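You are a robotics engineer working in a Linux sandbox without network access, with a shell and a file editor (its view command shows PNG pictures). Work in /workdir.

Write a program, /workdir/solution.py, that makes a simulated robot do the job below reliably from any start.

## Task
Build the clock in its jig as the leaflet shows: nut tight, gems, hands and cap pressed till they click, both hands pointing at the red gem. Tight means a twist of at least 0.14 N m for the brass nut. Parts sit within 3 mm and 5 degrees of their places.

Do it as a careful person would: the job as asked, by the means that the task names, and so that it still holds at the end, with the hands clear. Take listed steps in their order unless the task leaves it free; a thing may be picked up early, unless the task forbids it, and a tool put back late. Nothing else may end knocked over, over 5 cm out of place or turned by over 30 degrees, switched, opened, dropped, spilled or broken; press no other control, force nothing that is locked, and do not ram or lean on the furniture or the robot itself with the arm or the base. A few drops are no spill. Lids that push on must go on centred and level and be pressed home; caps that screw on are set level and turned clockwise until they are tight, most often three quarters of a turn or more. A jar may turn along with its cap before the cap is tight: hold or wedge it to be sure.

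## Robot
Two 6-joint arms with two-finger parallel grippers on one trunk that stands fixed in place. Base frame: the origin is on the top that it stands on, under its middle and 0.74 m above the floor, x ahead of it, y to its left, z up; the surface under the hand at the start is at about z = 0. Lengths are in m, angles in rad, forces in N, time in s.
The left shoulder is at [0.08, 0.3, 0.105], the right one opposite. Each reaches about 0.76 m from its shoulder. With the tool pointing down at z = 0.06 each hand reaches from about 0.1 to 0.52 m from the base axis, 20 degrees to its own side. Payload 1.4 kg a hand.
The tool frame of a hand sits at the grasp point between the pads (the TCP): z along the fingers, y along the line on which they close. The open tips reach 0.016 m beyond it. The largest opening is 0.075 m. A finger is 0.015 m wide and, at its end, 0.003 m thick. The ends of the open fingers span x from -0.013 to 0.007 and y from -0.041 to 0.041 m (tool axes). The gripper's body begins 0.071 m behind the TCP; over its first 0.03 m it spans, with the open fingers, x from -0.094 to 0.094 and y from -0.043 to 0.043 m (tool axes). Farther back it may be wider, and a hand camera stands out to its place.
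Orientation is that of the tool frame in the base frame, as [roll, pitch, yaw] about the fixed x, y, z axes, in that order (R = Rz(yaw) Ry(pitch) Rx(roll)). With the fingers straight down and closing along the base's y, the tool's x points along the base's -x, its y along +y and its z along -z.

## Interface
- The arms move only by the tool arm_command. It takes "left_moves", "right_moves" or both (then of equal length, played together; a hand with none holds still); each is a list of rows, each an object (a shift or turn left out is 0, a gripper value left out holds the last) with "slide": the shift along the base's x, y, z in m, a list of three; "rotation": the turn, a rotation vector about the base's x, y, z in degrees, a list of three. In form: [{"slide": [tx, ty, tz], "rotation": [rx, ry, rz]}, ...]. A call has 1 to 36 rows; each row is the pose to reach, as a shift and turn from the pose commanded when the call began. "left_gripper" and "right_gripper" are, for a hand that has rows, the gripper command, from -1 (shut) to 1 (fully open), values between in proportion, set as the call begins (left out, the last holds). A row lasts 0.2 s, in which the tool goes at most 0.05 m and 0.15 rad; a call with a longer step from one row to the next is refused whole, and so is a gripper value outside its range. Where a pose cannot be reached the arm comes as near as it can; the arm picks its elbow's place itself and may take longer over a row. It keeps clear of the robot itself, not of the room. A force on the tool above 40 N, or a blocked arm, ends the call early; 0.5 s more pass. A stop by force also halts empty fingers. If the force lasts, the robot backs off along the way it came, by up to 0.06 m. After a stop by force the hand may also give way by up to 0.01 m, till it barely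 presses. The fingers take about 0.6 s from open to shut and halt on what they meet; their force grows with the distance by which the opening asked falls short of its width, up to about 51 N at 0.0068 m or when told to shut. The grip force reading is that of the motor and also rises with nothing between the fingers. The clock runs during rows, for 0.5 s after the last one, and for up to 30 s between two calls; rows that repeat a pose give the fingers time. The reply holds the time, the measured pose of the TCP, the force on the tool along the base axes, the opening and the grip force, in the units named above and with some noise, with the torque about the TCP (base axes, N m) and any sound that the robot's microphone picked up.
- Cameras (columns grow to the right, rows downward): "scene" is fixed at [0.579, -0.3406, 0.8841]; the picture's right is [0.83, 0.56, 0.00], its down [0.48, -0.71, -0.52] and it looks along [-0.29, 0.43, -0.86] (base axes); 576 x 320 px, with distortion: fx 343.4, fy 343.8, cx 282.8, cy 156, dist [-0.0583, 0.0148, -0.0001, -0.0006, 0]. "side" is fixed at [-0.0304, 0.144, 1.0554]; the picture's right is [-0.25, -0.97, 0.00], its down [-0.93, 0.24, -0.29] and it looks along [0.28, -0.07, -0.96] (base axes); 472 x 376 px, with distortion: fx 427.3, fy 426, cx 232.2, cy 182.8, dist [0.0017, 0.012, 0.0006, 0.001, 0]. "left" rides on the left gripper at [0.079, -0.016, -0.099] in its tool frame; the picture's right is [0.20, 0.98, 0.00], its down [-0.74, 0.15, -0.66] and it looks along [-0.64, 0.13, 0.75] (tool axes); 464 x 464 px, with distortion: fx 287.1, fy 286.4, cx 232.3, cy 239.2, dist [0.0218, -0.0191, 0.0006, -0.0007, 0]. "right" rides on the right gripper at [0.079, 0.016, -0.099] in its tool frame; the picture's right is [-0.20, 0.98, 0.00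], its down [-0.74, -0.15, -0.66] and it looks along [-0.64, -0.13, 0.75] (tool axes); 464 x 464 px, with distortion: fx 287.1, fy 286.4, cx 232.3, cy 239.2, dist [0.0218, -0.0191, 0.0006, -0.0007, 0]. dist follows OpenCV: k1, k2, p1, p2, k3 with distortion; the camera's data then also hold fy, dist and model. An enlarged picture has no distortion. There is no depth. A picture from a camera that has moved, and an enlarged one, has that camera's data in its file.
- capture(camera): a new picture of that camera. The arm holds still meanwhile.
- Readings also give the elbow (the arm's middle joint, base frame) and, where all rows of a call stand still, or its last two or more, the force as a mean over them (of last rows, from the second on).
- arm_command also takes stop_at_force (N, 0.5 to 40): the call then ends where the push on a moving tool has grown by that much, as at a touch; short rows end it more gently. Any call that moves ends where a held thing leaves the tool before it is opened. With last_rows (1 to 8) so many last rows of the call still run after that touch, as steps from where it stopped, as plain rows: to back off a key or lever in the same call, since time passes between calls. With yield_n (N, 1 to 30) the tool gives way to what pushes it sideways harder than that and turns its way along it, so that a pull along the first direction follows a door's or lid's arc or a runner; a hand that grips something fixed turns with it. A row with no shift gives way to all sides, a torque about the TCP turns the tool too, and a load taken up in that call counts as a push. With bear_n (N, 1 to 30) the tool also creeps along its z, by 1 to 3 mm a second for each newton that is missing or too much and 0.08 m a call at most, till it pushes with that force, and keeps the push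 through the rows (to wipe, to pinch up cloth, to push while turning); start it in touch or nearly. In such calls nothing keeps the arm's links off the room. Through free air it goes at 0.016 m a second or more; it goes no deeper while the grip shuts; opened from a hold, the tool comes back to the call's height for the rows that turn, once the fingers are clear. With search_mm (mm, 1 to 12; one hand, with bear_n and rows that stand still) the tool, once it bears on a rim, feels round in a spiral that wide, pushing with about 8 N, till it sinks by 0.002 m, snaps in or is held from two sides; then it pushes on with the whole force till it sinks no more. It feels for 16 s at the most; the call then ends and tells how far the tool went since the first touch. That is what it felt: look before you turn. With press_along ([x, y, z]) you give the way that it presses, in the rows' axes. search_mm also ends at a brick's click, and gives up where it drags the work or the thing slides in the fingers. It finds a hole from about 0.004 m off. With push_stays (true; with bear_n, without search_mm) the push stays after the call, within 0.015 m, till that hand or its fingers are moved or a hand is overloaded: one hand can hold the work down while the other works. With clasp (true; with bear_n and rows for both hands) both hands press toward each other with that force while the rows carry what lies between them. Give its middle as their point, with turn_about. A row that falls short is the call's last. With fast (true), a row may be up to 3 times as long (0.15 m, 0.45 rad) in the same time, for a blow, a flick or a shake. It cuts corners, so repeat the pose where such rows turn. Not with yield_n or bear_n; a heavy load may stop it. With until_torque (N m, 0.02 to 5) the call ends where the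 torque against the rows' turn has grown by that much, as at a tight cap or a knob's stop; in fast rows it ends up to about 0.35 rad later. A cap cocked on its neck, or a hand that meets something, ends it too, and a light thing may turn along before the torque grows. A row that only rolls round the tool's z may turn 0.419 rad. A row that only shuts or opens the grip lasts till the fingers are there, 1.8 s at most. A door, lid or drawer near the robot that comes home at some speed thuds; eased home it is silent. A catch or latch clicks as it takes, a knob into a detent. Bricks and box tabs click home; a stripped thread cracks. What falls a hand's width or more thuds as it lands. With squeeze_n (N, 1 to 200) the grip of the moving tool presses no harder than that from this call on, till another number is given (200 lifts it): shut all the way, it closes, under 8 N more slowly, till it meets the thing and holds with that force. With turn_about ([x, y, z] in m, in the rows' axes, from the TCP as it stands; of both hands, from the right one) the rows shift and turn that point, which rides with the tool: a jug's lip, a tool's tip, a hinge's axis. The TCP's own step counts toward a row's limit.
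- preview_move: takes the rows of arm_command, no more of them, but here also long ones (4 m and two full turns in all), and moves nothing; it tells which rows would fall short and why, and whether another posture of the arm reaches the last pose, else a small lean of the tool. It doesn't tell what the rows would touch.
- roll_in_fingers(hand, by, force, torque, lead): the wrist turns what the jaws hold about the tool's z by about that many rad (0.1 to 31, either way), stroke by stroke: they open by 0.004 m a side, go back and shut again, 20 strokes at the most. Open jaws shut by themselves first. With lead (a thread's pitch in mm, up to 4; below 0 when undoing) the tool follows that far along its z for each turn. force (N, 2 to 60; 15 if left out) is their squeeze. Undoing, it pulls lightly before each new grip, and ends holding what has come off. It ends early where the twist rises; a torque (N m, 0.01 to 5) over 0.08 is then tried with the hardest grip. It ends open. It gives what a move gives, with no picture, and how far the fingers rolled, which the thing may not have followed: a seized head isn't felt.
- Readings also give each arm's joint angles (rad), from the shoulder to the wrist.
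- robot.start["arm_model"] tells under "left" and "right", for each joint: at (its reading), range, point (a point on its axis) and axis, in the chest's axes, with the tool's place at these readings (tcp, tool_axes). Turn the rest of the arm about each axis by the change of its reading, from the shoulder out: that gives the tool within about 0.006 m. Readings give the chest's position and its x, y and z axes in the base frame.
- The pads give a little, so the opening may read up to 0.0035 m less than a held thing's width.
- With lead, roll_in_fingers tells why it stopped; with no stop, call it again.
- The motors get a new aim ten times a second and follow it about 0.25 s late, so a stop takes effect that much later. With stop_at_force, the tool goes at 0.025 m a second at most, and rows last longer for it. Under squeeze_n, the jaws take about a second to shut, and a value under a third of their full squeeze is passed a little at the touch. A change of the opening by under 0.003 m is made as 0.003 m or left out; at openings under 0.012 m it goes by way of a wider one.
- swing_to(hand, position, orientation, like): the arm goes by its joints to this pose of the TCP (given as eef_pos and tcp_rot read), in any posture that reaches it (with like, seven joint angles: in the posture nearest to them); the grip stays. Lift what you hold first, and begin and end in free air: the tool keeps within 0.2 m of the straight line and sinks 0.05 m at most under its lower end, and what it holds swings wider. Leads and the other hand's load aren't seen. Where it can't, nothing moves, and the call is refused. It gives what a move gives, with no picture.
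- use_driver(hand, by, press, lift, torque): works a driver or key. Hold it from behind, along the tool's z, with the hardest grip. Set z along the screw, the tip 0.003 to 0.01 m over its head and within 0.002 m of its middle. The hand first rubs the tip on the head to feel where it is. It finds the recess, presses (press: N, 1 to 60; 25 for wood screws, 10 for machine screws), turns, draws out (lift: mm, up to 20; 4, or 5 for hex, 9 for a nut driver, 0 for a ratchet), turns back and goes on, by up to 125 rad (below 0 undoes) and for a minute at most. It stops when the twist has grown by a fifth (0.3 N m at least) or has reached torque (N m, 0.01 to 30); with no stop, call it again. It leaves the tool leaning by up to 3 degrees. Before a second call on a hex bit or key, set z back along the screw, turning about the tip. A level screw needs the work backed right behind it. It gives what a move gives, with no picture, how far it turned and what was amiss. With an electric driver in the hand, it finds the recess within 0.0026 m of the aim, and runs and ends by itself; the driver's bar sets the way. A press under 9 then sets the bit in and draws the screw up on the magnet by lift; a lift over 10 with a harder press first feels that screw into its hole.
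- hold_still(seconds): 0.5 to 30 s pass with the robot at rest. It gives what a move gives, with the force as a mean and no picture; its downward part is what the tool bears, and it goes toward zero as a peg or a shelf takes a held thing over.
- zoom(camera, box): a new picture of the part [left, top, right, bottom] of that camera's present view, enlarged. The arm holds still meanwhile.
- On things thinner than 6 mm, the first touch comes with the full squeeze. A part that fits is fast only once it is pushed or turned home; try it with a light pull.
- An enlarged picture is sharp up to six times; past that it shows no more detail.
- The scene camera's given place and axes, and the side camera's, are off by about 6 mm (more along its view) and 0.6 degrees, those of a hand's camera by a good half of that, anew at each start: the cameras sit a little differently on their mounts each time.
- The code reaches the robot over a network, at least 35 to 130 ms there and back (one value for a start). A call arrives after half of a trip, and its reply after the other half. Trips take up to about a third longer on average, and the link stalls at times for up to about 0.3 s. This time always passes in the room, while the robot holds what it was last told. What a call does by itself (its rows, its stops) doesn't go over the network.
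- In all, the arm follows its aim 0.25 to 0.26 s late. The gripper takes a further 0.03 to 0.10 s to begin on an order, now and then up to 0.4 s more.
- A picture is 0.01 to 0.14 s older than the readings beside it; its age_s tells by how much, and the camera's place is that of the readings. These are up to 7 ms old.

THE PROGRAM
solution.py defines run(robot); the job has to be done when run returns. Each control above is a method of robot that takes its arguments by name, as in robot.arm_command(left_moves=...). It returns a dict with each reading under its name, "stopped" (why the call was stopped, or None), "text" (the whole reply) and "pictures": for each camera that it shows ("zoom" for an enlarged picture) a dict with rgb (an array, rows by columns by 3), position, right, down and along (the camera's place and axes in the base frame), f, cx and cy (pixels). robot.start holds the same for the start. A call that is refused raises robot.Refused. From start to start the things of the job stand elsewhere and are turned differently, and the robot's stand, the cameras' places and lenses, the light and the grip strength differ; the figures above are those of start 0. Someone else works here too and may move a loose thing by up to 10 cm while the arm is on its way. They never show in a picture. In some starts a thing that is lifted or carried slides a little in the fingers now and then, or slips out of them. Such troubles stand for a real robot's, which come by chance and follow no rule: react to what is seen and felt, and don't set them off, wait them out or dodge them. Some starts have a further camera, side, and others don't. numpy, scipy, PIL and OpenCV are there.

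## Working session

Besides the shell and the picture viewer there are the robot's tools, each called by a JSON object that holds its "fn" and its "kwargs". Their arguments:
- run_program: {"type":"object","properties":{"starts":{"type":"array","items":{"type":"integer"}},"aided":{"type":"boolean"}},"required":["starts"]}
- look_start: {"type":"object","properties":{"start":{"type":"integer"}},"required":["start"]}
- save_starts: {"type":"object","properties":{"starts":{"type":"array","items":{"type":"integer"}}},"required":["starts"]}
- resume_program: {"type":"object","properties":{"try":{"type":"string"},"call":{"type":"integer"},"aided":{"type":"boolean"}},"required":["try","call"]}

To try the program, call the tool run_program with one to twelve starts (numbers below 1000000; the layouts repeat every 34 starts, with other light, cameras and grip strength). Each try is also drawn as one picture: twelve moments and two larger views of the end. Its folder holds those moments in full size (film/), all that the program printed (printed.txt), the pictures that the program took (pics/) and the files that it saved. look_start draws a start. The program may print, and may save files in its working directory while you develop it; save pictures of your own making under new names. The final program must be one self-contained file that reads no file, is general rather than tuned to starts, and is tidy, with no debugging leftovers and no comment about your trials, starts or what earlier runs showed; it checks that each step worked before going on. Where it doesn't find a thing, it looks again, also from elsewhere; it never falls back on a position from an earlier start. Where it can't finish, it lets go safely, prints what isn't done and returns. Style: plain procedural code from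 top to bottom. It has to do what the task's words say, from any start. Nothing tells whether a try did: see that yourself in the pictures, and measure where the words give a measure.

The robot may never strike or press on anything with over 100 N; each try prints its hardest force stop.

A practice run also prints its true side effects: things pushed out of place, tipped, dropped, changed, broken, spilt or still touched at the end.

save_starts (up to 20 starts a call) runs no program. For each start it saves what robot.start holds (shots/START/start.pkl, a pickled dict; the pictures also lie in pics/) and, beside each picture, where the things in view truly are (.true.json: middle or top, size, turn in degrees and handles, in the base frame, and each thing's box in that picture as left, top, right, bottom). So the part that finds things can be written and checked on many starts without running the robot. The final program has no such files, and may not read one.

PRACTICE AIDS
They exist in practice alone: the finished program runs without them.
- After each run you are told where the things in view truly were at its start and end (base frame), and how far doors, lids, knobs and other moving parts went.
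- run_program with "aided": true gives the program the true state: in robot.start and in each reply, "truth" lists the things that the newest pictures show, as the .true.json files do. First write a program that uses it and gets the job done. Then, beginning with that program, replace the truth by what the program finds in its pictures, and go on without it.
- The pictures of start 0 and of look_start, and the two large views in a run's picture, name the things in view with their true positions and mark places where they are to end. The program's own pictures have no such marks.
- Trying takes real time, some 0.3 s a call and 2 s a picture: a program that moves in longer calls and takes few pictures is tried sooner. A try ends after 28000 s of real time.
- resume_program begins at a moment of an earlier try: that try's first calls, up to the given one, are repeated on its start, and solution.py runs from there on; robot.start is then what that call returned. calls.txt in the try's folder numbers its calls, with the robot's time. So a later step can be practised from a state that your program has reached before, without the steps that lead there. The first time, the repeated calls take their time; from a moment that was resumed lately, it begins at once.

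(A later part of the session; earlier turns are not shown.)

```bash
cd /workdir && cat src/15_shapes* src/30_vision*
```

```text
# ---------------------------------------------------------------- shapes: lists of convex solids and flat marks, in mm

def solid(colour, points):
    points = np.asarray(points, float) * MM
    planes = ConvexHull(points).equations
    return Record(colour=colour, points=points, planes=planes[np.unique(planes.round(5), axis=0, return_index=True)[1]])


def mark(colour, outline, z):
    """A flat patch that faces up. Its outline runs anticlockwise."""
    return Record(colour=colour, points=np.c_[np.asarray(outline)[:, :2], np.full(len(outline), z)] * MM, planes=None)


def lathe(colour, *rings, at=(0, 0)):
    return solid(colour, np.concatenate([circle(radius, z, 32) + [*at, 0] for radius, z in rings]))


def spot(colour, radius, z, at=(0, 0)):
    return mark(colour, circle(radius) + [*at, 0], z)


def oblong(x0, x1, y0, y1, corner=0.0):
    middles = ((x1 - corner, y1 - corner), (x0 + corner, y1 - corner), (x0 + corner, y0 + corner), (x1 - corner, y0 + corner))
    return np.array([(x + corner * np.cos(a), y + corner * np.sin(a)) for i, (x, y) in enumerate(middles)
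                     for a in (i + np.linspace(0, 1, 5 if corner else 1)) * np.pi / 2])


def prism(colour, outline, bottom, top):
    return solid(colour, [(x, y, z) for z in (bottom, top) for x, y in outline])


def mosaic(colour, inside, z, cell=2.8):
    """The patch of the dial's tiles whose middles pass the test inside(radius, angle)."""
    x, y = np.meshgrid(*2 * [(np.arange(68) - 33.5) * cell])
    tiles = np.kron(inside(np.hypot(x, y), np.arctan2(y, x)), np.ones((6, 6))).astype(np.uint8)
    outline = max(cv2.findContours(tiles, cv2.RETR_EXTERNAL, cv2.CHAIN_APPROX_SIMPLE)[0], key=len)[::-1, 0]
    return mark(colour, (np.round((outline + 0.5) / 6) - 34) * cell, z)



# ---------------------------------------------------------------- pictures

# Hue and its spread in degrees; saturation where it starts, is full, and ends; brightness from and to (the table's is 1).
COLOURS = {
    "red": (358, 18, 0.30, 0.60, 2, 0.15, 9), "pink": (345, 25, 0.12, 0.32, 0.8, 0.25, 9),
    "blue": (228, 32, 0.12, 0.42, 2, 0.12, 9), "green": (120, 52, 0.15, 0.42, 2, 0.1, 9),
    "purple": (295, 40, 0.12, 0.38, 2, 0.12, 9), "jewel": (230, 146, 0.12, 0.40, 2, 0.12, 9), "label": (108, 16, 0.30, 0.55, 2, 0.35, 9),
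    "rubber": (5, 11, 0.45, 0.70, 2, 0.3, 9), "brass": (40, 14, 0.22, 0.82, 2, 0.15, 9),
    "steel": (0, 999, -1, 0, 0.27, 0.3, 9), "black": (0, 999, -1, 0, 0.4, 0, 0.55), "white": (0, 999, -1, 0, 0.22, 0.85, 9),
    "pine": (35, 10, 0.18, 0.32, 0.55, 0.4, 9), "oak": (29, 8, 0.40, 0.56, 0.78, 0.25, 9),
    "navy": (228, 25, 0.15, 0.40, 2, 0.1, 1.3), "yellow": (56, 14, 0.22, 0.50, 2, 0.4, 9),
    "orange": (29, 13, 0.30, 0.58, 2, 0.6, 9), "brown": (20, 13, 0.30, 0.55, 2, 0.1, 1.0),
}

mount_given = {}
mount_error = {hand: np.zeros(6) for hand in HANDS}
table_colour = {}


def camera_pose(picture):
    axes = np.array([picture["right"], picture["down"], picture["along"]], float).T
    return pose(Rotation.from_matrix(axes).as_matrix(), picture["position"])


def mount(hand):
    return nudged(np.eye(4), mount_error[hand]) @ mount_given[hand]


def view_of(camera, picture):
    view = Record(camera=camera, raw=picture["rgb"].astype(np.float32), given=camera_pose(picture),
                  K=np.array([[picture["f"], 0, picture["cx"]], [0, picture.get("fy", picture["f"]), picture["cy"]], [0, 0, 1]]),
                  dist=np.array(picture.get("dist", np.zeros(5)), float), gap=reading.get(camera + "_finger_gap"))
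    return refreshed(view)


def refreshed(view):
    """Applies what is known by now of the arm, the camera's mount and its colour cast."""
    view.rgb = view.raw / table_colour.get(view.camera, np.float32(130))
    view.T, view.gripper = view.given, []
    if view.camera in HANDS:
        view.q = motor_angles(view.camera, view.given @ inverse(mount_given[view.camera]))
        view.tool = pose_at(view.camera, view.q)
        view.T = view.tool @ mount(view.camera)
        view.gripper = gripper_shape(view.gap)
    view.eye = view.T[:3, 3]
    return view


def project(view, points):
    local = (np.asarray(points, float) - view.eye) @ view.T[:3, :3]
    flat = local[..., :2] / np.maximum(local[..., 2:], 1e-3)
    x, y = flat[..., 0], flat[..., 1]
    k1, k2, p1, p2 = view.dist[:4]
    r2 = np.minimum(x * x + y * y, 2.0)
    grow = 1 + k1 * r2 + k2 * r2 * r2
    bent = np.stack([x * grow + 2 * p1 * x * y + p2 * (r2 + 2 * x * x), y * grow + 2 * p2 * x * y + p1 * (r2 + 2 * y * y)], -1)
    return bent * view.K.diagonal()[:2] + view.K[:2, 2]


def on_plane(view, pixels, z):
    flat = cv2.undistortPoints(np.asarray(pixels, float).reshape(-1, 1, 2), view.K, view.dist).reshape(-1, 2)
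    rays = np.c_[flat, np.ones(len(flat))] @ view.T[:3, :3].T
    return view.eye + rays * ((z - view.eye[2]) / np.minimum(rays[:, 2:], -1e-3))


def pixel_size(view, point):
    return max((point - view.eye) @ view.T[:3, 2], 0.02) / view.K[0, 0]


def sample(view, pixels):
    pixels = pixels.astype(np.float32)
    return cv2.remap(view.rgb, pixels[..., 0], pixels[..., 1], cv2.INTER_LINEAR, borderMode=cv2.BORDER_REPLICATE)


def standing_out(tone, window):
    """From 0 to 1: how far each pixel rises over its surroundings in the window."""
    tone = tone.astype(np.float32)
    return np.clip((tone - cv2.morphologyEx(tone, cv2.MORPH_OPEN, np.ones(window, np.uint8)) - 0.08) / 0.25, 0, 1)


def likeness(rgb, colour, window=(1, 99)):
    """From 0 to 1: how well each pixel has this colour. Pale and black also have to stand out within the window."""
    if colour == "pale":
        return standing_out(np.log(rgb.min(-1) + 0.05), window)
    hue, spread, faint, full, vivid, dark, bright = COLOURS[colour]
    h, s, v = np.moveaxis(cv2.cvtColor(np.ascontiguousarray(rgb, np.float32), cv2.COLOR_RGB2HSV), -1, 0)
    v = np.log(np.maximum(v, 0.01))
    margins = [(spread - np.abs((h - hue + 180) % 360 - 180)) / 6, (s - faint) / (full - faint) - 0.5, (vivid - s) / 0.12,
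               (v - float(np.log(dark + 0.002))) / 0.5, (float(np.log(bright)) - v) / 0.5]
    return np.clip(np.min(margins, axis=0) + 0.5, 0, 1) * (standing_out(-v, window) if colour == "black" else 1)


def contrast(rgb, colour):
    """From 0 to 1: how much paler, or else darker, each pixel is than those right round it. Soft shadows don't count."""
    tone = np.log(rgb.min(-1) + 0.05) if colour == "pale" else -np.log(rgb.max(-1) + 0.05)
    return np.clip(0.5 + (tone - cv2.GaussianBlur(tone, (0, 0), 4)) / 0.15, 0, 1)


def blocked(eye, points, solids, margin=0.0, reach=1.0):
    """Which of the lines of sight from the eye to the points meet one of the solids."""
    hit = np.zeros(len(points), bool)
    for piece in solids:
        if piece.planes is not None:
            rate = (points - eye) @ piece.planes[:, :3].T + 1e-15
            crossing = (margin - piece.planes[:, 3] - piece.planes[:, :3] @ eye) / rate
            hit |= np.where(rate < 0, crossing, 0).max(1) < np.minimum(np.where(rate > 0, crossing, 9).min(1), reach)
    return hit


def in_sight(view, points, margin=0.7 * MM):
    pixels = project(view, points)
    seen = np.all((pixels > 2) & (pixels < np.array(view.rgb.shape[1::-1]) - 3), axis=1)
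    if view.gripper:
        back = inverse(view.tool)
        seen[seen] = ~blocked(placed(back, view.eye), placed(back, points[seen]), view.gripper, margin)
    return seen


# ---------------------------------------------------------------- fitting a shape to a picture

def outline_of(view, shape, T, count=300):
    """Points on the edges of the shape that face the camera, with their outward normals in the picture and colours."""
    eye = placed(inverse(T), view.eye)
    loops = []
    for piece in shape:
        corners = piece.points
        if piece.planes is not None:
            corners = corners[cv2.convexHull(project(view, placed(T, corners)).astype(np.float32), clockwise=True, returnPoints=False)[:, 0]]
        elif eye[2] < corners[0, 2]:
            continue
        corners = np.r_[corners, corners[:1]]
        loops.append((piece, corners, np.r_[0, np.cumsum(np.linalg.norm(np.diff(corners, axis=0), axis=1))]))
    spacing = max(sum(way[-1] for _, _, way in loops) / count, 1.5 * pixel_size(view, T[:3, 3]))
    points, normals, colours = [], [], []
    for piece, corners, way in loops:
        at = np.arange(min(spacing, way[-1]) / 2, way[-1], spacing)
        here, ahead = (np.stack([np.interp(s, way, c) for c in corners.T], 1) for s in (at, at + 0.01 * MM))
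        others = [other for other in shape if other is not piece]
        free = ~blocked(eye, here, others, -0.1 * MM)
        if piece.colour:
            free &= ~blocked(eye, here, [other for other in others if other.colour == piece.colour and piece.planes is not None], 0.1 * MM, 9)
        along = unit(project(view, placed(T, ahead[free])) - project(view, placed(T, here[free])))
        points.append(placed(T, here[free]))
        normals.append(along[:, ::-1] * [-1, 1])
        colours += [piece.colour or ""] * free.sum()
    return np.concatenate(points), np.concatenate(normals), np.array(colours)


def grid(reach, step):
    """Shifts within reach along each axis."""
    axes = [np.arange(-np.floor(r / step + 0.01), np.floor(r / step + 0.01) + 1) * step for r in reach]
    return np.stack(np.meshgrid(*axes), -1).reshape(-1, 3)


def open_pixels(view):
    """1 where the picture shows something other than the gripper."""
    mask = np.ones(view.rgb.shape[:2], np.uint8)
    for piece in view.gripper:
        cv2.fillConvexPoly(mask, cv2.convexHull(project(view, placed(view.tool, piece.points)).round().astype(np.int32)), 0)
    return cv2.erode(mask, np.ones((5, 5), np.uint8))


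def match(view, shape, starts, shifts, step, count=120, rate=likeness):
    """Tries each start with each shift. For each start: how well the colours fill the outline, and the best pose."""
    width = max(0.7 * step / pixel_size(view, starts[0][:3, 3]), 1.0)
    visible = open_pixels(view).astype(np.float32)
    maps = {colour: cv2.GaussianBlur(rate(view.rgb, colour), (0, 0), 0.5 * width) for colour in {piece.colour for piece in shape} - {None}}
    found = []
    for T in starts:
        points, normals, colours = outline_of(view, shape, T, count)
        total, seen = 0.0, 0.0
        for colour in set(colours) - {""}:
            pixels = project(view, points[colours == colour] + shifts[:, None]).astype(np.float32)
            across = (normals[colours == colour] * width).astype(np.float32)
            inner, outer, shown = (cv2.remap(image, at, None, cv2.INTER_LINEAR) for image, at in
                                   ((maps[colour], pixels - across), (maps[colour], pixels + across), (visible, pixels)))
            total, seen = total + np.sum((inner - outer) * shown, axis=1), seen + shown.sum(1)
        score = total / np.maximum(seen, 0.6 * np.sum(colours != ""))
        found.append((score.max(), shifted(T, shifts[score.argmax()])))
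    return sorted(found, key=lambda entry: -entry[0])


def seek_edges(view, pixels, normals, colours, reach):
    """How far along each normal the picture's edge lies, within reach, and from 0 to 1 how clear it is."""
    step = max(reach / 8, 0.5)
    half, side = max(int(round(0.9 / step)), 1), 6
    offsets = np.arange(-int(reach / step) - 1 - side, int(reach / step) + 2 + side) * step
    lines = pixels[:, None] + normals[:, None] * offsets[:, None]
    rgb = np.mean([sample(view, lines + k * step * normals[:, None, ::-1] * [-1, 1]) for k in (-1, 0, 1)], axis=0)
    tone = np.log(rgb + 0.12)
    tone -= 0.6 * tone.mean(-1, keepdims=True)
    score = np.linalg.norm(np.roll(tone, half, 1) - np.roll(tone, -half, 1), axis=-1)[:, side:-side]
    weight = np.full(score.shape, 0.7)
    for colour in set(colours) - {""}:
        like = likeness(rgb[colours == colour], colour)
        fall = np.mean([np.roll(like, k, 1) - np.roll(like, -k, 1) for k in range(half, side + 1)], axis=0)[:, side:-side]
        weight[colours == colour] = np.clip(0.15 + 1.7 * fall, 0.02, 1)
    offsets, rows = offsets[side:-side], np.arange(len(score))
    peaks = (score[:, 1:-1] >= score[:, :-2]) & (score[:, 1:-1] >= score[:, 2:])
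    strength = (score / (score + 0.08) * weight)[:, 1:-1] * peaks
    best = np.argmax(strength * np.exp(-0.7 * (offsets[1:-1] / reach) ** 2), axis=1)
    before, peak, after = (score[rows, best + i] for i in range(3))
    fraction = np.clip(0.5 * (after - before) / (2 * peak - before - after + 1e-9), -0.5, 0.5)
    return offsets[best + 1] + fraction * step, np.clip(1.6 * strength[rows, best], 0, 1)


def fit(views, shape, start, slack, reach, axes=np.eye(3), count=300, expected=None, size_doubt=0.0):
    """Moves the shape from start till its edges lie on those in the views.

    slack: how far (rad and m, about and along the axes) it may lie from the expected pose, or else from start.
    reach: how far edges are sought at first. The result's quality runs from 0 to 1.
    """
    prior = np.eye(8)  # the last two unknowns are how much blur swells all outlines, and how much larger the thing looks than it is
    prior[:6, :6] = np.kron(np.eye(2), axes.T) / np.asarray(slack)[:, None]
    T = start
    for scale in (1, 1, 0.6, 0.4, 0.25, 0.15, 0.1, 0.1):
        rows, misses, weights, spans = [], [], [], []
        for view in views:
            points, normals, colours = outline_of(view, shape, T, count)
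            seen = in_sight(view, points)
            if seen.sum() < 8:
                continue
            points, normals, colours = points[seen], normals[seen], colours[seen]
            pixels = project(view, points)
            size = pixel_size(view, T[:3, 3])
            span = max(scale * reach / size, 1.5, 0.6 * MM / size)
            miss, clear = seek_edges(view, pixels, normals, colours, span)
            slope = np.stack([np.sum((project(view, points + 1e-5 * e) - pixels) * normals, 1) for e in np.eye(3)], 1) / 1e-5
            noise = max(0.7, 0.12 * MM / size)
            arms = points - T[:3, 3]
            swell = np.full(len(slope), max(0.2, 0.1 * MM / size))
            rows.append(np.c_[np.cross(arms, slope), slope, swell, size_doubt * np.sum(arms * slope, axis=1)] / noise)
            misses.append(miss / noise)
            weights.append(clear)
            spans.append(np.full(len(miss), span / noise))
        if not rows:
            return Record(T=start, quality=0.0, knowledge=np.zeros((6, 6)))
        rows, misses, weights, spans = (np.concatenate(part) for part in (rows, misses, weights, spans))
        move, pull = np.zeros(8), prior.T @ prior @ np.r_[difference(start if expected is None else expected, T), 0, 0]
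        for _ in range(4):
            trust = weights / (1 + ((misses - rows @ move) / (0.35 * spans)) ** 2)
            knowledge = rows.T @ (rows * trust[:, None])
            move = np.linalg.solve(knowledge + prior.T @ prior, rows.T @ (trust * misses) + pull)
        T = nudged(T, move)
    return Record(T=T, quality=float(np.mean(trust)), knowledge=knowledge[:6, :6])


# ---------------------------------------------------------------- calibration

fixes = []


def find_fingers(views):
    """Sets the camera's place on its hand by where the finger tips show."""
    shifts = []
    for view in views:
        tips, T, bare = view.gripper[:2], view.tool, Record(**{**vars(view), "gripper": []})
        start = match(bare, tips, [T], grid([0.010, 0.010, 0.020], 2 * MM) @ view.T[:3, :3].T, 2 * MM)[0][1]
        found = fit([bare], tips, start, [1e-4] * 3 + [0.01] * 3, 2.5 * MM)
        if found.quality > 0.45:
            shifts.append((inverse(found.T) @ T)[:3, 3])
    if not shifts:
        raise Trouble(f"the {views[0].camera} camera does not show the fingers")
    mount_error[views[0].camera][3:] += np.median(shifts, axis=0)


def add_fix(view, thing, found):
    """Keeps where a view showed a thing that lies level at a known height."""
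    spread = [0.2 * DEG] * 3 + [1 * MM + 0.003 * np.linalg.norm(found.T[:3, 3] - view.eye)] * 3
    covariance = 6 * np.linalg.inv(found.knowledge + np.eye(6)) + np.diag(spread) ** 2
    fixes.append(Record(hand=view.camera, q=view.q, thing=thing,
                        seen=inverse(view.T) @ found.T, weight=np.linalg.inv(np.linalg.cholesky(covariance))))


def calibrate():
    """Finds the errors of the arms and the tilts of their cameras with which all fixes agree, and where the things then lie."""
    seen = list({id(fix.thing): fix.thing for fix in fixes}.values())
    index = {id(thing): 30 + 3 * i for i, thing in enumerate(seen)}
    likely = np.tile(np.r_[[2.5 * DEG] * 6, [0.8 * DEG] * 2, 0.1 * DEG, [4 * MM] * 3, [0.3 * DEG] * 3], 2)

    def place(x, thing):
        i = index[id(thing)]
        return level([x[i], x[i + 1], thing.T[2, 3]], x[i + 2])

    def misses(x):
        errors = {hand: x[15 * i:15 * i + 15] for i, hand in enumerate(HANDS)}
        feet = {hand: foot_of(hand, errors[hand][:12]) for hand in HANDS}
        mounts = {hand: pose(turn(errors[hand][12:]), mount_error[hand][3:]) @ mount_given[hand] for hand in HANDS}
        shown = np.array([feet[fix.hand] @ forward(fix.q + errors[fix.hand][:6]) @ mounts[fix.hand] @ fix.seen for fix in fixes])
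        meant = np.array([place(x, fix.thing) for fix in fixes])
        apart = np.c_[turn_of(shown[:, :3, :3] @ meant[:, :3, :3].transpose(0, 2, 1)), (shown - meant)[:, :3, 3]]
        return np.concatenate([x[:30] / likely] + [fix.weight @ d for fix, d in zip(fixes, apart)])

    if not fixes:
        return
    x = np.concatenate([np.r_[arm_error[hand], mount_error[hand][:3]] for hand in HANDS] + [[*thing.T[:2, 3], yaw_of(thing.T)] for thing in seen])
    for loss in ("soft_l1", "cauchy"):
        x = least_squares(misses, x, loss=loss, f_scale=2.0, x_scale=0.01, max_nfev=15, ftol=1e-4).x
    for i, hand in enumerate(HANDS):
        arm_error[hand], mount_error[hand][:3] = x[15 * i:15 * i + 12], x[15 * i + 12:15 * i + 15]
    for thing in seen:
        thing.T = place(x, thing)
    return misses(x)[30:].reshape(-1, 6)
```

```bash
cd /workdir && cat src/35_table* src/37_moving* src/40_survey*
```

```text
# ---------------------------------------------------------------- what lies on the table, as a map of heights

MAP_CORNER, MAP_CELLS = np.array([-0.2, -0.9]), (1100, 1800)
POSTS = [(-32, 81), (-32, 31), (-32, -19), (-32, -69), (28, 86), (28, -14)]
ROBOT_FEET = [lathe(None, (52, 0), (52, 30)), lathe(None, (35, 0), (35, 400)), prism(None, oblong(-190, -15, -90, 90), 0, 400),
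              *[piece for y in (300, -300) for piece in (prism(None, oblong(20, 100, y - 102, y + 102), 0, 5), lathe(None, (48, 0), (48, 400), at=(60, y)))]]
# What stands with a thing without being part of its shape. The leaflet leans behind the jig, the lantern kit stands to its right.
AROUND = {
    "base": [prism(None, oblong(-12, 12, -117, 117), 0, 3), *[lathe(None, (5, 3), (5, 6), at=(0, y)) for y in (-107, 107)],
             *[prism(None, oblong(195 + 0.3 * z, 400, -190, 290), 0, z + 10) for z in range(0, 300, 10)],
             prism(None, oblong(-80, 400, -900, -437), 0, 18), prism(None, oblong(-70, 400, -900, -451), 0, 135), prism(None, oblong(110, 400, -900, -451), 0, 175)],
    "board": [lathe(None, (6, 8), (6, 18), at=at) for at in POSTS],
}

things = []


def all_of(kind):
    return [thing for thing in things if thing.kind == kind]


def loose(*kinds):
    return [thing for thing in things if thing.kind in kinds and not thing.fixed]


def all_but(thing):
    return [rest for rest in things if rest is not thing]


def the(kind):
    if not all_of(kind):
        raise Trouble(f"the {kind} was not found")
    return all_of(kind)[0]


def note(kind, T):
    things.append(Record(kind=kind, T=T, fixed=False, laid=0))
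    return things[-1]


def forget(thing):
    things[:] = all_but(thing)


def cells(points):
    return np.clip(np.round((np.asarray(points)[..., :2] - MAP_CORNER) / MM), 0, np.array(MAP_CELLS) - 1).astype(np.int32)


def height_map(among, widen=0.0):
    """The greatest height over each square mm, with every outline widened."""
    bodies = [piece.points for piece in ROBOT_FEET] + [
        placed(thing.T, piece.points) for thing in among for piece in SHAPES[thing.kind] + AROUND.get(thing.kind, []) if piece.planes is not None]
    heights = np.zeros(MAP_CELLS, np.float32)
    for points in sorted(bodies, key=lambda points: points[:, 2].max()):
        outline = cv2.convexHull(cells(points)[:, ::-1].copy())
        cv2.fillConvexPoly(heights, outline, points[:, 2].max())
        if widen:
            cv2.polylines(heights, [outline], True, points[:, 2].max(), int(2 * widen / MM))
    return heights


def height_at(heights, points):
    at = cells(points)
    return heights[at[..., 0], at[..., 1]]


def hidden(heights, eye, points):
    """Which of the points have something in front of them."""
    lines = points + np.arange(0.008, 0.13, 0.004)[:, None, None] * unit(eye - points)
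    return np.any(lines[..., 2] < height_at(heights, lines), axis=0)


# ---------------------------------------------------------------- moving clear of things

SHOULDER = np.eye(6)[1]
LIFTS = (0, 0.06, 0.12, 0.2, 0.3, 0.45)
lenses = {}


def corners_of(kind):
    return np.concatenate([piece.points for piece in SHAPES[kind]])


def gripper_points(gap):
    """Points on the finger ends and on the rest of the gripper, in the tool frame."""
    half = gap / 2 / MM
    ends = [(x, side * (half + y), z) for z, heel, thick in ((16, -6, 3), (9, -11.6, 4.2), (2, -17.3, 5.4), (-11.3, -28, 7.7))
            for x in np.linspace(heel, 6.5, 4) for y in (0, thick) for side in (1, -1)]
    rest = [(x, side * (half + y), z) for x, y, z in ((-53, 13, -35), (-23, 15, -35), (7, 17, -35), (7, 27, -58), (-23, 20, -58), (-53, 13, -58), (-94, 4, -62))
            for side in (1, -1)]
    rest += [(-96, y, -55) for y in (-43, -25, 0, 25, 43)]
    rest += [(x, side * y, z) for x, y in ((-94, 25), (-70, 43), (-44, 43), (-18, 43), (8, 43), (45, 20)) for side in (1, 0, -1) for z in (-71, -86, -101)]
    rest += [(x, y, z) for x in (78, 95, 112) for y in (-33, 0, 33) for z in (-98, -115, -132)]
    rest += [(x, y, z) for x in (-82, -63, -44, -25, -6) for y in (-40, 0, 40) for z in (-120, -140, -160, -180, -200)]
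    return np.array(ends) * MM, np.array(rest) * MM


def clearance(heights, points):
    return np.min(points[..., 2] - height_at(heights, points))


def room_around(among, margin=10 * MM):
    return Record(fine=height_map(among, 1.5 * MM), wide=height_map(among, margin))


def fits(room, T, gap):
    ends, rest = gripper_points(gap)
    return clearance(room.fine, placed(T, ends)) > 0.3 * MM and clearance(room.wide, placed(T, rest)) > 4 * MM


def joint_way(hand, corners, step):
    way = []
    for a, b in zip(corners, corners[1:]):
        count = int(np.ceil(np.abs(b - a).max() / step))
        way += [pose_at(hand, a + (b - a) * (i + 1) / count) for i in range(count)]
        way += way[-1:]
    return way


def from_foot(T):
    """The way to the fingers from the middle of the zone that the robot keeps free round its nearer foot."""
    return placed(T, [0, 0, -0.02]) - [0, np.sign(T[1, 3]) * 0.3, 0]


def clear_of_foot(T):
    return shifted(T, max(0.195 - np.linalg.norm(from_foot(T)), 0) * (unit(from_foot(T) * [1, 1, 0]) + UP))


def way_to(hand, T, held, step):
    """Poses that lead to T by the joints, lifted at the shoulder as far as it takes to pass over everything."""
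    first, last = (joints_for(hand, clear_of_foot(end))[0] for end in (tool(hand), T))
    points = np.concatenate(gripper_points(opening[hand]) + ((placed(held.inside, corners_of(held.thing.kind)),) if held else ()))
    heights = height_map([thing for thing in things if not held or thing is not held.thing], 15 * MM)
    best = (-np.inf, None)
    for up, down in sorted(((a, b) for a in LIFTS for b in LIFTS), key=sum):
        corners = [first, first - up * SHOULDER, last - down * SHOULDER, last]
        clear = min(clearance(heights, placed(at, points)) for at in [pose_at(hand, corners[1])] + joint_way(hand, corners[1:3], 0.04))
        best = max(best, (clear, corners), key=lambda entry: entry[0])
        if clear > 15 * MM:
            break
    return [pose_at(hand, first), *joint_way(hand, best[1], step), T]


def travel(hand, T, held=None):
    trim[hand] = 0.0
    follow(hand, way_to(hand, T, held, 0.09), rest=1)
    if np.linalg.norm((tool(hand) - T)[:3, 3]) > 0.035:
        raise Trouble(f"the {hand} hand does not get to its aim")


def settle(hand, T, aside, height):
    """Takes up what the soft joints leave undone. Every move scatters a little, so it asks less with each try."""
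    for moves in range(10):
        miss = difference(T, tool(hand))
        if np.linalg.norm(miss / [3 * DEG, 3 * DEG, 3 * DEG, aside, aside, height]) < 1.1 ** moves:
            return True
        if moves > 2 and np.linalg.norm(miss[3:]) > 12 * MM:
            raise Trouble(f"the {hand} hand does not get to its aim")
        follow(hand, [T], 0.01)
        if np.linalg.norm(reading[hand + "_contact_force"]) > 20:
            raise Trouble(f"something is in the way of the {hand} hand")
    return False


def rise(hand, height):
    """Goes straight up, as far as the arm can."""
    while height > 0 and joints_for(hand, shifted(tool(hand), height * UP))[1] < -0.1:
        height -= 5 * MM
    follow(hand, [shifted(tool(hand), height * UP)], 0.012)


def park(hand):
    q = np.array([90 * DEG if hand == "left" else -90 * DEG, 0.15, 1.45, 1.35, 0, 0])
    if np.abs(joints_for(hand, tool(hand))[0] - q).max() > 0.2:
        travel(hand, pose_at(hand, q))


def bearing_of(hand, point):
    return np.arctan2(*(point - ARM_BASE[hand])[1::-1])


def viewpoint(hand, point, room, distance=0.22, aside=0.0):
    """A tool pose from which the hand's camera sees the point clear of the fingers, or None."""
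    poses = []
    for lean in np.arange(-10, 61, 10) * DEG:
        for heading in np.arange(-100, 101, 20) * DEG:
            for away in np.array([1, 0.85, 1.2, 1.4]) * distance:
                R = hand_turn(bearing_of(hand, point) + heading, lean)
                T = pose(R, point - R @ placed(mount(hand), away * unit(np.array([0, -0.4, 1]))))
                screened = hidden(room.fine, (T @ mount(hand))[:3, 3], point[None] + 0.015 * UP)[0]
                poses.append((abs(heading - aside) + 1.5 * abs(lean) + 2 * abs(away / distance - 1) + 2 * screened, T))
    for _, T in sorted(poses, key=lambda entry: entry[0]):
        if joints_for(hand, T)[1] > 0.06 and np.linalg.norm(from_foot(T)) > 0.2 and fits(room, shifted(T, -0.02 * UP), FULL_GAP):
            return T
    return None


def take(hand, box=None):
    picture = call("capture", camera=hand)["pictures"][hand] if box is None else call("zoom", camera=hand, box=box)["pictures"]["zoom"]
    read_pose[hand] = camera_pose(picture) @ inverse(mount_given[hand])
    return view_of(hand, picture)


def close_up(hand, point, radius):
    """An enlarged picture of what lies within radius of the point."""
    lens, size = lenses[hand], lenses[hand].size
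    lens.T = tool(hand) @ mount(hand)
    lens.eye = lens.T[:3, 3]
    half = int(np.clip(radius / pixel_size(lens, point), size.min() / 12, size.min() / 2))
    middle = np.clip(project(lens, point), half, size - half).astype(int)
    return take(hand, [int(edge) for edge in (*(middle - half), *(middle + half))])


# ---------------------------------------------------------------- finding the large things

# Colour by which it is first spotted, height of that colour, height of its foot, turns to try in degrees, least quality of a fit.
LARGE = {
    "dial": ("yellow", 0.034, PEDESTAL_TOP, range(0, 30, 6), 0.3),
    "base": ("oak", BASE_TOP, 0.0, range(-18, 19, 6), 0.4),
    "tray": ("pine", TRAY_TOP, 0.0, range(-90, 90, 9), 0.5),
    "board": ("pine", BOARD_TOP, 0.0, range(-45, 46, 6), 0.5),
}
ROUGH, LEVEL = [6 * DEG] * 3 + [0.03] * 3, [1 * DEG, 1 * DEG, 6 * DEG, 0.01, 0.01, 4 * MM]


def learn_colour_cast(views):
    """Takes the grey of the table as white."""
    pixels = np.concatenate([view.raw[:len(view.raw) // (3 if view.gripper else 1):3, ::3].reshape(-1, 3) for view in views])
    pixels = pixels[pixels.max(1) > np.percentile(pixels.max(1), 30)] + 1
    grey = np.median(pixels[np.ptp(pixels, axis=1) < 0.25 * pixels.max(1)], axis=0)
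    for _ in range(2):
        grey = np.median(pixels[np.ptp(np.log(pixels / grey), axis=1) < 0.1], axis=0)
    table_colour[views[0].camera] = grey.astype(np.float32)


def patches(view, colour, z, least, most, sureness=0.6):
    """The middles of the patches of this colour that show between least and most square mm if they lie at height z."""
    mask = (likeness(view.rgb, colour, (25, 25)) > sureness) * open_pixels(view)
    _, _, stats, middles = cv2.connectedComponentsWithStats(mask)
    keep = np.nonzero(stats[1:, 4] > 3)[0] + 1
    points = on_plane(view, middles[keep], z) if len(keep) else []
    return [p for p, count in zip(points, stats[keep, 4]) if least < count * (pixel_size(view, p) / MM) ** 2 < most
            and -0.03 < p[0] < 0.6 and np.linalg.norm(p - view.eye) < (0.65 if view.gripper else 1.5)]


def share_in_sight(view, shape, T):
    return np.mean(in_sight(view, outline_of(view, shape, T, 100)[0]))


def twelve_o_clock(view, T):
    """The dial's pose with x toward its white triangle, or None where that doesn't show."""
    turns = [T @ level((0, 0, 0), hour * np.pi / 6) for hour in range(12)]
    spots = np.array([placed(t, [[56 * MM, 0, 4 * MM]])[0] for t in turns])
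    white = sample(view, project(view, spots)[None])[0].min(1) * in_sight(view, spots)
    best, second = np.argsort(-white)[:2]
    return turns[best] if white[best] > max(0.7, 1.7 * white[second]) else None


def fit_large(view, kind, starts, slack, reach):
    found = max((fit([view], SHAPES[kind], T, slack, reach) for T in starts), key=lambda f: f.quality)
    return found if found.quality > LARGE[kind][4] and share_in_sight(view, SHAPES[kind], found.T) > 0.55 else None


def refind(view, kind, T, slack, reach):
    """Looks for the thing within reach of T."""
    if (T[:3, 3] - view.eye) @ view.T[:3, 2] < 0.05 or share_in_sight(view, SHAPES[kind], T) < 0.45:
        return None
    if reach < 10 * MM:
        return fit_large(view, kind, [T], slack, reach)
    starts = [T @ level([0, 0, z * slack[5]], a * DEG) for z in (-0.7, 0, 0.7) for a in (-7, 0, 7)]
    ranked = match(view, SHAPES[kind], starts, grid([reach, reach, 0], reach / 6), reach / 6)
    return fit_large(view, kind, [T for _, T in ranked[:3]], slack, reach / 2.5)


def spot_large(view, kind, slack, taken):
    """Looks for the thing anywhere in the view where the map of heights is not taken."""
    colour, top, foot, turns, _ = LARGE[kind]
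    results = []
    for seed in patches(view, colour, top, 900, 50000):
        if height_at(taken, seed) == 0:
            starts = [level([*seed[:2], foot], a * DEG) for a in turns]
            score, best = match(view, SHAPES[kind], starts, grid([0.07, 0.07, 0], 0.01), 0.01, 80)[0]
            results.append(score > 0.15 and height_at(taken, best[:3, 3]) == 0 and refind(view, kind, best, slack, 0.03))
    found = max(filter(None, results), key=lambda f: f.quality, default=None)
    if found and kind == "dial":
        T = twelve_o_clock(view, found.T)
        found = None if T is None else fit_large(view, kind, [T], slack, 2 * MM)
    return found


def flat_at(T, z):
    return level([*T[:2, 3], z], yaw_of(T))


def find_large(views, kind, slack):
    """Notes the thing where most of the views show it."""
    taken = height_map(things)
    sightings = [(view, found) for view in views if (found := spot_large(view, kind, slack, taken))]
    groups = [[(view, other) for view, other in sightings if np.linalg.norm((found.T - other.T)[:2, 3]) < 2 * slack[3]
               and abs(wrap(yaw_of(found.T) - yaw_of(other.T))) < 15 * DEG] for _, found in sightings]
    if groups:
        group = max(groups, key=lambda group: sum(found.quality ** 3 for _, found in group))
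        thing = note(kind, flat_at(max(group, key=lambda entry: entry[1].quality)[1].T, LARGE[kind][2]))
        for view, found in group:
            add_fix(view, thing, found)
        calibrate()


def take_bearings(views, reaches):
    """Calibrates the arms on the large things in these views."""
    for reach in reaches:
        fixes.clear()
        for view in map(refreshed, views):
            for thing in things:
                slack = [2 * DEG] * 3 + [0.01] * 3 if reach < 10 * MM else [4 * DEG] * 3 + [0.02] * 3
                found = thing.kind in LARGE and refind(view, thing.kind, thing.T, slack, reach)
                if found:
                    add_fix(view, thing, found)
        calibrate()
    for view in views:
        refreshed(view)
```

```bash
cd /workdir && cat src/45_small* src/50_search*
```

```text
# ---------------------------------------------------------------- finding the small parts

GEMS = ("red gem", "blue gem", "green gem", "pink gem", "gem")  # the last is one whose colour does not show
TUMBLING = GEMS + ("cap",)
POINTED = ("movement", "hour hand", "minute hand")
# The tilts in degrees at which the parts may rest.
SMALL = {**dict.fromkeys(POINTED + ("rubber washer", "steel washer", "nut"), [0]), **dict.fromkeys(GEMS, [0, 31, 90, 118, 134, 180]),
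         "cap": [0, 90, 125, 180]}
# The colours by which parts are first spotted, with the least and most square mm of it and the kinds that it may be.
SEEDS = {"label": (150, 1000, ["movement"]), "rubber": (200, 700, ["rubber washer"]), "steel": (100, 500, ["steel washer"]),
         "black": (150, 900, ["hour hand"]), "pale": (150, 900, ["minute hand"]), "purple": (12, 200, ["cap"]),
         **{kind.split()[0]: (12, 300, [kind]) for kind in GEMS[:4]}, "brass": (50, 700, ["nut", "cap", "gem"])}

false_sightings = []


def waist(kind):
    """The middle of the band by which the part is gripped, in its own frame."""
    return UP * {"movement": 25, "rubber washer": 2, "steel washer": 1}.get(kind, 4) * MM


def centre(thing):
    return placed(thing.T, waist(thing.kind))


def floor_map():
    return height_map([thing for thing in things if thing.kind not in SMALL])


def waist_height(kind, rotation, floor, point):
    """How high the waist of the part is when it rests on the floor near the point."""
    in_hole = kind in GEMS and rotation[2, 2] > 0.97 and floor > BOARD_TOP + MM and any(
        np.linalg.norm((placed(tray.T, np.array(TRAY_HOLES) * MM) - point)[:, :2], axis=1).min() < 0.015 for tray in all_of("tray"))
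    return floor + rotation[2] @ waist(kind) - (0 if in_hole else np.min(corners_of(kind) @ rotation[2]))


def by_waist(kind, rotation, point):
    return pose(rotation, point - rotation @ waist(kind))


def floors_behind(view, kind, point, floors):
    """The heights of the floors on which the part may rest if it lies on the line of sight to the point."""
    def under(point, reach=5 * MM):
        return height_at(floors, point + grid([reach, reach, 0], 5 * MM))

    if kind not in TUMBLING:
        return [np.median(under(point)) if kind == "movement" else under(point).max()]
    if kind == "cap" and abs(height_at(floors, on_plane(view, project(view, point), POST_TOP + 5 * MM)[0]) - POST_TOP) < MM:
        return [POST_TOP]
    met = [floor for floor in np.unique(under(point, 0.03))
           if abs(floor + 7 * MM - point[2]) < 0.026 and floor in under(on_plane(view, project(view, point), floor + 7 * MM))]
    return met or [np.median(under(point))]


def ways_to_rest(view, kind, point, floors, like=None):
    """The poses in which the part may lie on the line of sight to the point; for a clock hand, turned about like that pose."""
    turns = [turn(UP * yaw * DEG) @ turn([0, tilt * DEG, 0]) for tilt in SMALL[kind]
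             for yaw in range(0, 360, 8 if kind in POINTED else 20 if tilt % 180 else 360)]
    if like is not None and "hand" in kind:
        turns = [R for R in turns if abs(wrap(yaw_of(R) - yaw_of(like))) < 20 * DEG]
    return [by_waist(kind, R, on_plane(view, project(view, point), waist_height(kind, R, floor, point))[0])
            for floor in floors_behind(view, kind, point, floors) for R in turns]


def overlay(view, kind, starts, reach):
    """Slides a drawing of each start over the picture. For each: the share of it that its colours fill, and the pose there."""
    middle, span = placed(starts[0], waist(kind)), np.linalg.norm(corners_of(kind) - waist(kind), axis=1).max()
    size = pixel_size(view, middle)
    grain = max(min(span / 26, 1 * MM), reach / 60)
    zoom = size / grain
    half, slide = int(1.3 * span / size * zoom) + 4, int(reach / size * zoom) + 1
    offsets = np.arange(-half - slide, half + slide + 1) / zoom
    pixels = (project(view, middle) + np.stack(np.meshgrid(offsets, offsets), -1)).astype(np.float32)
    rgb = cv2.remap(cv2.GaussianBlur(view.rgb, (0, 0), 0.4 / min(zoom, 1)), pixels, None, cv2.INTER_LINEAR, borderMode=cv2.BORDER_REPLICATE)
    counts = cv2.remap(open_pixels(view), pixels, None, cv2.INTER_NEAREST)
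    colours = sorted({piece.colour for piece in SHAPES[kind]} - {None})
    if counts.any():
        rgb[counts == 0] = np.median(rgb[counts > 0], axis=0)
    window = 2 * [int(0.022 / grain)]
    likes = [likeness(rgb, colour, window) for colour in colours]
    glare = np.clip(rgb.min(-1) - 2, -1, 0)
    if kind in TUMBLING:
        glare = 1.5 * likeness(rgb, "pale", window) * np.clip(4 * rgb.mean(-1) - 4.4, 0, 1) - 1
    votes = [np.clip(4 * (like - min(np.percentile(like * counts, 72 if reach and kind in TUMBLING else 50), 0.5)) - 1, glare, 1) * counts for like in likes]
    results = []
    for T in starts:
        drawing, anchor = np.zeros((2 * half + 1, 2 * half + 1), np.uint8), placed(T, waist(kind))
        from_above = (view.eye - anchor) @ T[:3, 2] > 0
        for piece in SHAPES[kind] if from_above else [piece for piece in SHAPES[kind][::-1] if piece.planes is not None]:
            corners = ((project(view, placed(T, piece.points)) - project(view, anchor)) * zoom * 0.97 + half) * 16
            cv2.fillConvexPoly(drawing, cv2.convexHull(corners.astype(np.int32)), (colours + [None]).index(piece.colour) + 1, cv2.LINE_8, 4)
        total = 0
        for i, vote in enumerate(votes):
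            region = (drawing == i + 1).astype(np.float32)
            ring = cv2.dilate(region, np.ones((5, 5), np.uint8)) - region
            total = total + cv2.matchTemplate(vote, region, cv2.TM_CCORR) - cv2.matchTemplate(np.maximum(vote, 0), ring, cv2.TM_CCORR)
        best = np.array(np.unravel_index(total.argmax(), total.shape)[::-1])
        results.append((total.max(), np.sum((drawing > 0) & (drawing <= len(colours))), shifted(T, view.T[:3, :2] @ (best - slide) * size / zoom)))
    area = max(np.mean([area for _, area, _ in results]), 1)
    return sorted(((total / area, T) for total, _, T in results), key=lambda entry: -entry[0])


def trace(view, kind, starts, reach):
    """Slides the outline of a clock hand over the picture's sharp edges, turning it a little. Gives what overlay gives."""
    turned = [T @ level((0, 0, 0), a * DEG) for T in starts for a in (-2.7, 0, 2.7)]
    return match(view, SHAPES[kind], turned, grid([reach, reach, 0], 0.8 * MM), 0.8 * MM, 100, contrast)


def grounded(view, found, floors):
    """The found pose, slid along the line of sight onto the likeliest floor."""
    point, R = centre(found), found.T[:3, :3]
    doubt = 2 * MM + 10 * pixel_size(view, point)
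    options = []
    for floor in np.unique(height_at(floors, point + grid([0.024, 0.024, 0], 3 * MM))):
        moved = on_plane(view, project(view, point), waist_height(found.kind, R, floor, point))[0]
        over = np.any(height_at(floors, moved + grid([3 * MM, 3 * MM, 0], 3 * MM)) == floor)
        options.append((((moved[2] - point[2]) / doubt) ** 2 + 12 * (not over) - min(floor, 0.05) / (6 * MM), moved))
    return by_waist(found.kind, R, min(options, key=lambda option: option[0])[1])


def fit_small(view, kind, T, slack, reach, axes=np.eye(3), expected=None, size_doubt=0.01, plain=False):
    """Fits the part about its waist; plain: to edges of any colour. The score tells how well its colours fill its outline."""
    offset = pose(None, waist(kind))
    shape = [Record(colour=None if plain else piece.colour, points=piece.points - waist(kind),
                    planes=None if piece.planes is None else piece.planes @ offset) for piece in SHAPES[kind]]
    found = fit([view], shape, T @ offset, slack, reach, axes, 200, None if expected is None else expected @ offset, size_doubt)
    found.T, found.kind = found.T @ inverse(offset), kind
    found.score = overlay(view, kind, [found.T], 0)[0][0]
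    return found


def kind_by_dome(view, T):
    """The kind of the gem at T by the colour of its dome, or "gem" where that is in doubt."""
    dome = np.concatenate([circle(r * MM, z * MM) for r, z in ((7.1, 9.6), (6.2, 11.4), (4.6, 13), (2, 13.4))])
    points = placed(T, dome[~blocked(placed(inverse(T), view.eye), dome, SHAPES["gem"], -0.05 * MM)])
    points = points[in_sight(view, points)]
    rgb = sample(view, project(view, points)[None]) if len(points) else np.ones((1, 1, 3))
    rgb = rgb[likeness(rgb, "jewel") > 0.6]
    if len(rgb) < max(5, 0.3 * len(points)):
        return "gem"
    red, green, blue = np.median(rgb / rgb.max(1, keepdims=True), axis=0)
    if red < max(green, blue):
        return "green gem" if green > blue else "blue gem"
    paleness, doubt = 2 * blue - green - 0.54, 0.11 * np.sin(min(tilt_of(T), np.pi / 2))
    if paleness > doubt or any(thing.fixed for thing in all_of("red gem")):
        return "pink gem"
    return "red gem" if paleness < -doubt else "gem"


def both_ways_round(view, T, floor):
    """The two poses of the movement on the floor in which its label shows as it does at T."""
    label = SHAPES["movement"][1].points.mean(0)
    seen = on_plane(view, project(view, placed(T, label)), floor + label[2])[0]
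    return [level(seen, yaw_of(T) + half) @ pose(None, -label) for half in (0, np.pi)]


def locate(view, kind, starts, reach, floors):
    """The best fit of a resting part that lies within reach of one of these poses, or None. sunk: how far under its floor it seems."""
    sharp = pixel_size(view, starts[0][:3, 3]) < 0.35 * MM
    shiny = sharp and kind in TUMBLING
    ranked = trace(view, kind, starts, reach) if sharp and "hand" in kind else overlay(view, kind, starts, reach)
    if ranked[0][0] < (-0.5 if shiny else 0.12):
        return None
    tilt = 4 * DEG if sharp and kind not in POINTED else 0.5 * DEG
    tries = [(T, tilt, 0.0) for _, T in ranked[:3 if sharp else 1]]
    if kind == "movement":
        tries += [(T, tilt, 0.0) for T in both_ways_round(view, ranked[0][1], starts[0][2, 3])]
    if shiny:
        ranked = overlay(view, kind, ways_to_rest(view, kind, placed(ranked[0][1], waist(kind)), floors), 6 * MM)
        by_tilt_and_floor = {(round(tilt_of(T), 2), round(placed(inverse(view.T) @ T, waist(kind))[2], 3)): T
                             for score, T in ranked[::-1] if score > ranked[0][0] - 0.5}
        tries = [(T, 0.4 * DEG, 0.0) for T in [ranked[1][1], *by_tilt_and_floor.values()]] + [(ranked[0][1], 6 * DEG, 0.15)]
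    fits = [(fit_small(view, kind, T, [free, free, 10 * DEG] + [4 * MM if sharp else 1 * MM] * 3, (2.2 if kind in POINTED else 1.5) * MM,
                       size_doubt=0.005, plain=shiny), handicap) for T, free, handicap in tries]
    found = max(fits, key=lambda entry: entry[0].quality + 0.6 * entry[0].score - entry[1])[0]
    resting = grounded(view, found, floors)
    slack = [0.4 * DEG if shiny else 0.3 * tilt] * 2 + [10 * DEG, 8 * MM, 8 * MM, (2.5 if sharp else 1) * MM]
    found = fit_small(view, kind, found.T if sharp else resting, slack, 1.2 * MM, expected=resting, size_doubt=0.01 if sharp else 0.025, plain=shiny)
    found.sunk = (resting - found.T)[2] @ [*waist(kind), 1]
    if shiny and abs(found.sunk) > 5 * MM:
        found.T, found.sunk, found.quality = resting, 0.0, found.quality - 0.15
    if kind in GEMS:
        found.kind = kind_by_dome(view, found.T)
    if shiny:
        least, fill = 0.68 if centre(found)[2] > BASE_TOP and found.kind not in GEMS[:4] else 0.5, 0.0
    else:
        least, fill = 0.25 if kind in GEMS[:4] + ("cap",) else 0.55 if "hand" in kind and not sharp else 0.45, 0.15
    return found if found.quality > least and found.score > fill and share_in_sight(view, SHAPES[kind], found.T) > (0.5 if sharp else 0.7) else None


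def examine(view, thing, reach, floors):
    """The part that a close view shows within reach of the thing, or None. Gems and the cap may have been taken for each other."""
    kinds = [thing.kind] if thing.kind not in TUMBLING else ["gem"] if all_of("cap") and thing.kind != "cap" else ["gem", "cap"]
    fits = [locate(view, kind, ways_to_rest(view, kind, centre(thing), floors, thing.T), reach, floors) for kind in kinds]
    return max((found for found in fits if found and found.quality > 0.4), key=lambda found: found.quality + 0.5 * found.score, default=None)


def noted_near(view, point, radius):
    """The parts that are noted close to the line of sight to the point."""
    ray = unit(point - view.eye)
    return [thing for thing in things if thing.kind in SMALL and any(
        np.linalg.norm(np.cross(placed(thing.T, piece.points.mean(0)) - view.eye, ray)) < radius for piece in SHAPES[thing.kind])]


def find_small(views, fallen=()):
    """Notes the parts that the views show, going by the clearest sightings first. Only the fallen kinds are sought on the clock."""
    def wanted(kinds):
        return [kind for kind in kinds if kind in GEMS or not all_of(kind)]

    floors = floor_map()
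    seeds = [(colour == "brass", pixel_size(view, seed) / unit(view.eye - seed)[2], view, kinds, seed) for view in views
             for colour, (least, most, kinds) in SEEDS.items() if wanted(kinds)
             for seed in patches(view, colour, 0.016, least, most) if pixel_size(view, seed) < 1.15 * MM]
    for only_brass, _, view, kinds, seed in sorted(seeds, key=lambda entry: entry[:2]):
        highest = 0.05 if set(kinds) & set(fallen) else 0.02
        by_leaflet = only_brass and seed[0] > the("base").T[0, 3] + 0.16
        if by_leaflet or height_at(floors, seed) > highest or noted_near(view, seed, 11 * MM) and kinds != ["movement"]:
            continue
        fits = [locate(view, kind, ways_to_rest(view, kind, seed, floors), 0.036 if kind in POINTED else 0.007, floors) for kind in wanted(kinds)]
        found = max(filter(None, fits), key=lambda found: found.quality + found.score, default=None)
        if found and found.kind == "movement":
            for shaft_taken_for_a_part in noted_near(view, centre(found), 12 * MM):
                forget(shaft_taken_for_a_part)
        if not found or found.T[2, 3] > highest + 0.015 or noted_near(view, centre(found), 9 * MM):
            continue
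        mistaken = sum(np.linalg.norm(centre(found) - place) < 0.012 for place in false_sightings) > 1
        if not mistaken and (found.quality > 0.38 or found.T[2, 3] < 0.035):
            note("gem" if only_brass and found.kind == "cap" else found.kind, shifted(found.T, found.sunk * UP))


# ---------------------------------------------------------------- looking round

surveyed = []
fallen = set()


def look_from_above(hand, point, aside=0.0):
    """A view of the point, or None where the arm doesn't get to one."""
    T = viewpoint(hand, point, room_around(things), aside=aside)
    if T is None:
        return None
    try:
        park(partner(hand))
        travel(hand, T)
    except Trouble as trouble:
        print(f"looking round: {trouble}")
        log("TROUBLE", "looking", trouble)
        rise(hand, 0.03)
        return None
    return take(hand)


def search(kinds, near, seen=(), within=1.0, spacing=0.31):
    """Looks over the table, nearest to a point first, till one more thing of these kinds is noted."""
    spots, floors = [0.28, the("base").T[1, 3], 0] + grid([0.24, 0.44, 0], 0.04), floor_map()
    spots[:, 2] = height_at(floors, spots)
    spots = spots[(spots[:, 2] < 0.05) & (np.linalg.norm((spots - near)[:, :2], axis=1) < within)]
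    views, known = list(seen), len(loose(*kinds))
    while len(loose(*kinds)) == known:
        for view in views:
            sight = spots - view.eye
            well_seen = in_sight(view, spots, 8 * MM) & (np.linalg.norm(sight, axis=1) < spacing) & (unit(sight) @ view.T[:3, 2] > 0.8)
            spots = spots[~well_seen | hidden(floors, view.eye, spots + 4 * MM * UP)]
        if not len(spots):
            return False
        spots = spots[np.argsort(np.linalg.norm((spots - near)[:, :2], axis=1))]
        spot, spots = spots[0], spots[1:]
        hand = min(HANDS, key=lambda hand: abs(np.linalg.norm(spot - ARM_BASE[hand]) - 0.25))
        views = list(filter(None, [look_from_above(hand, spot)]))
        for kind in set(kinds) & set(LARGE):
            find_large(views, kind, LEVEL)
        find_small(views, set(kinds) & fallen)
        log("search", kinds, spot / MM, len(views), [(thing.kind, where(thing.T)) for thing in loose(*kinds)])
    return True


def survey():
    """Calibrates both arms and their cameras, and notes where everything lies."""
    for hand in HANDS:
        mount_given[hand] = inverse(read_pose[hand]) @ camera_pose(robot.start["pictures"][hand])
        first = view_of(hand, robot.start["pictures"][hand])
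        lenses[hand] = Record(K=first.K, dist=first.dist, size=np.array(first.rgb.shape[1::-1]))
        follow(hand, [shifted(tool(hand), [-0.03, 0, 0.15 - tool(hand)[2, 3]])], gap=FULL_GAP)
    views = []
    for hand, bearings in (("right", (-10, 30, 70)), ("left", (-70, -30, 10, 50))):
        for bearing in np.array(bearings) * DEG:
            travel(hand, pose(hand_turn(bearing, 3 * DEG), placed(level(ARM_BASE[hand], bearing), [0.21, 0, 0.175])))
            views.append(take(hand))
        own = views[-len(bearings):]
        learn_colour_cast(own)
        find_fingers([refreshed(view) for view in own])
        if hand == "right":
            park(hand)
    for kind in ("base", "tray", "dial"):
        find_large([refreshed(view) for view in views], kind, ROUGH)
    base = the("base").T[:3, 3]
    dial = the("dial").T[:3, 3] if all_of("dial") else base + [0.04, 0.27, 0.03]
    tray = the("tray").T[:3, 3] + TRAY_TOP * UP if all_of("tray") else base + [-0.04, -0.23, 0]
    board = base + [0.12, -0.24, BOARD_TOP]
    for hand, point, aside in (("left", dial, 50), ("left", dial, -40), ("left", base + BASE_TOP * UP, 50), ("left", base + BASE_TOP * UP, -50),
                               ("left", tray, 0), ("left", board, 0), ("right", base + BASE_TOP * UP, 0), ("right", tray, -50),
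                               ("right", tray, 50), ("right", board, 0), ("right", board + [-0.09, -0.13, 0], 0)):
        views += filter(None, [look_from_above(hand, point, aside * DEG)])
    take_bearings(views, (0.03, 6 * MM))
    for kind, near in (("dial", dial), ("tray", tray), ("board", board)):
        if not all_of(kind):
            find_large(views[7:], kind, LEVEL)
    take_bearings(views, (3 * MM,))
    for kind, near in (("dial", dial), ("tray", tray), ("board", board)):
        if not all_of(kind):
            search([kind], near)
    the("base").fixed = True
    find_small(views)
    log("survey", [(thing.kind, where(thing.T)) for thing in things])
    surveyed.extend(views)
```

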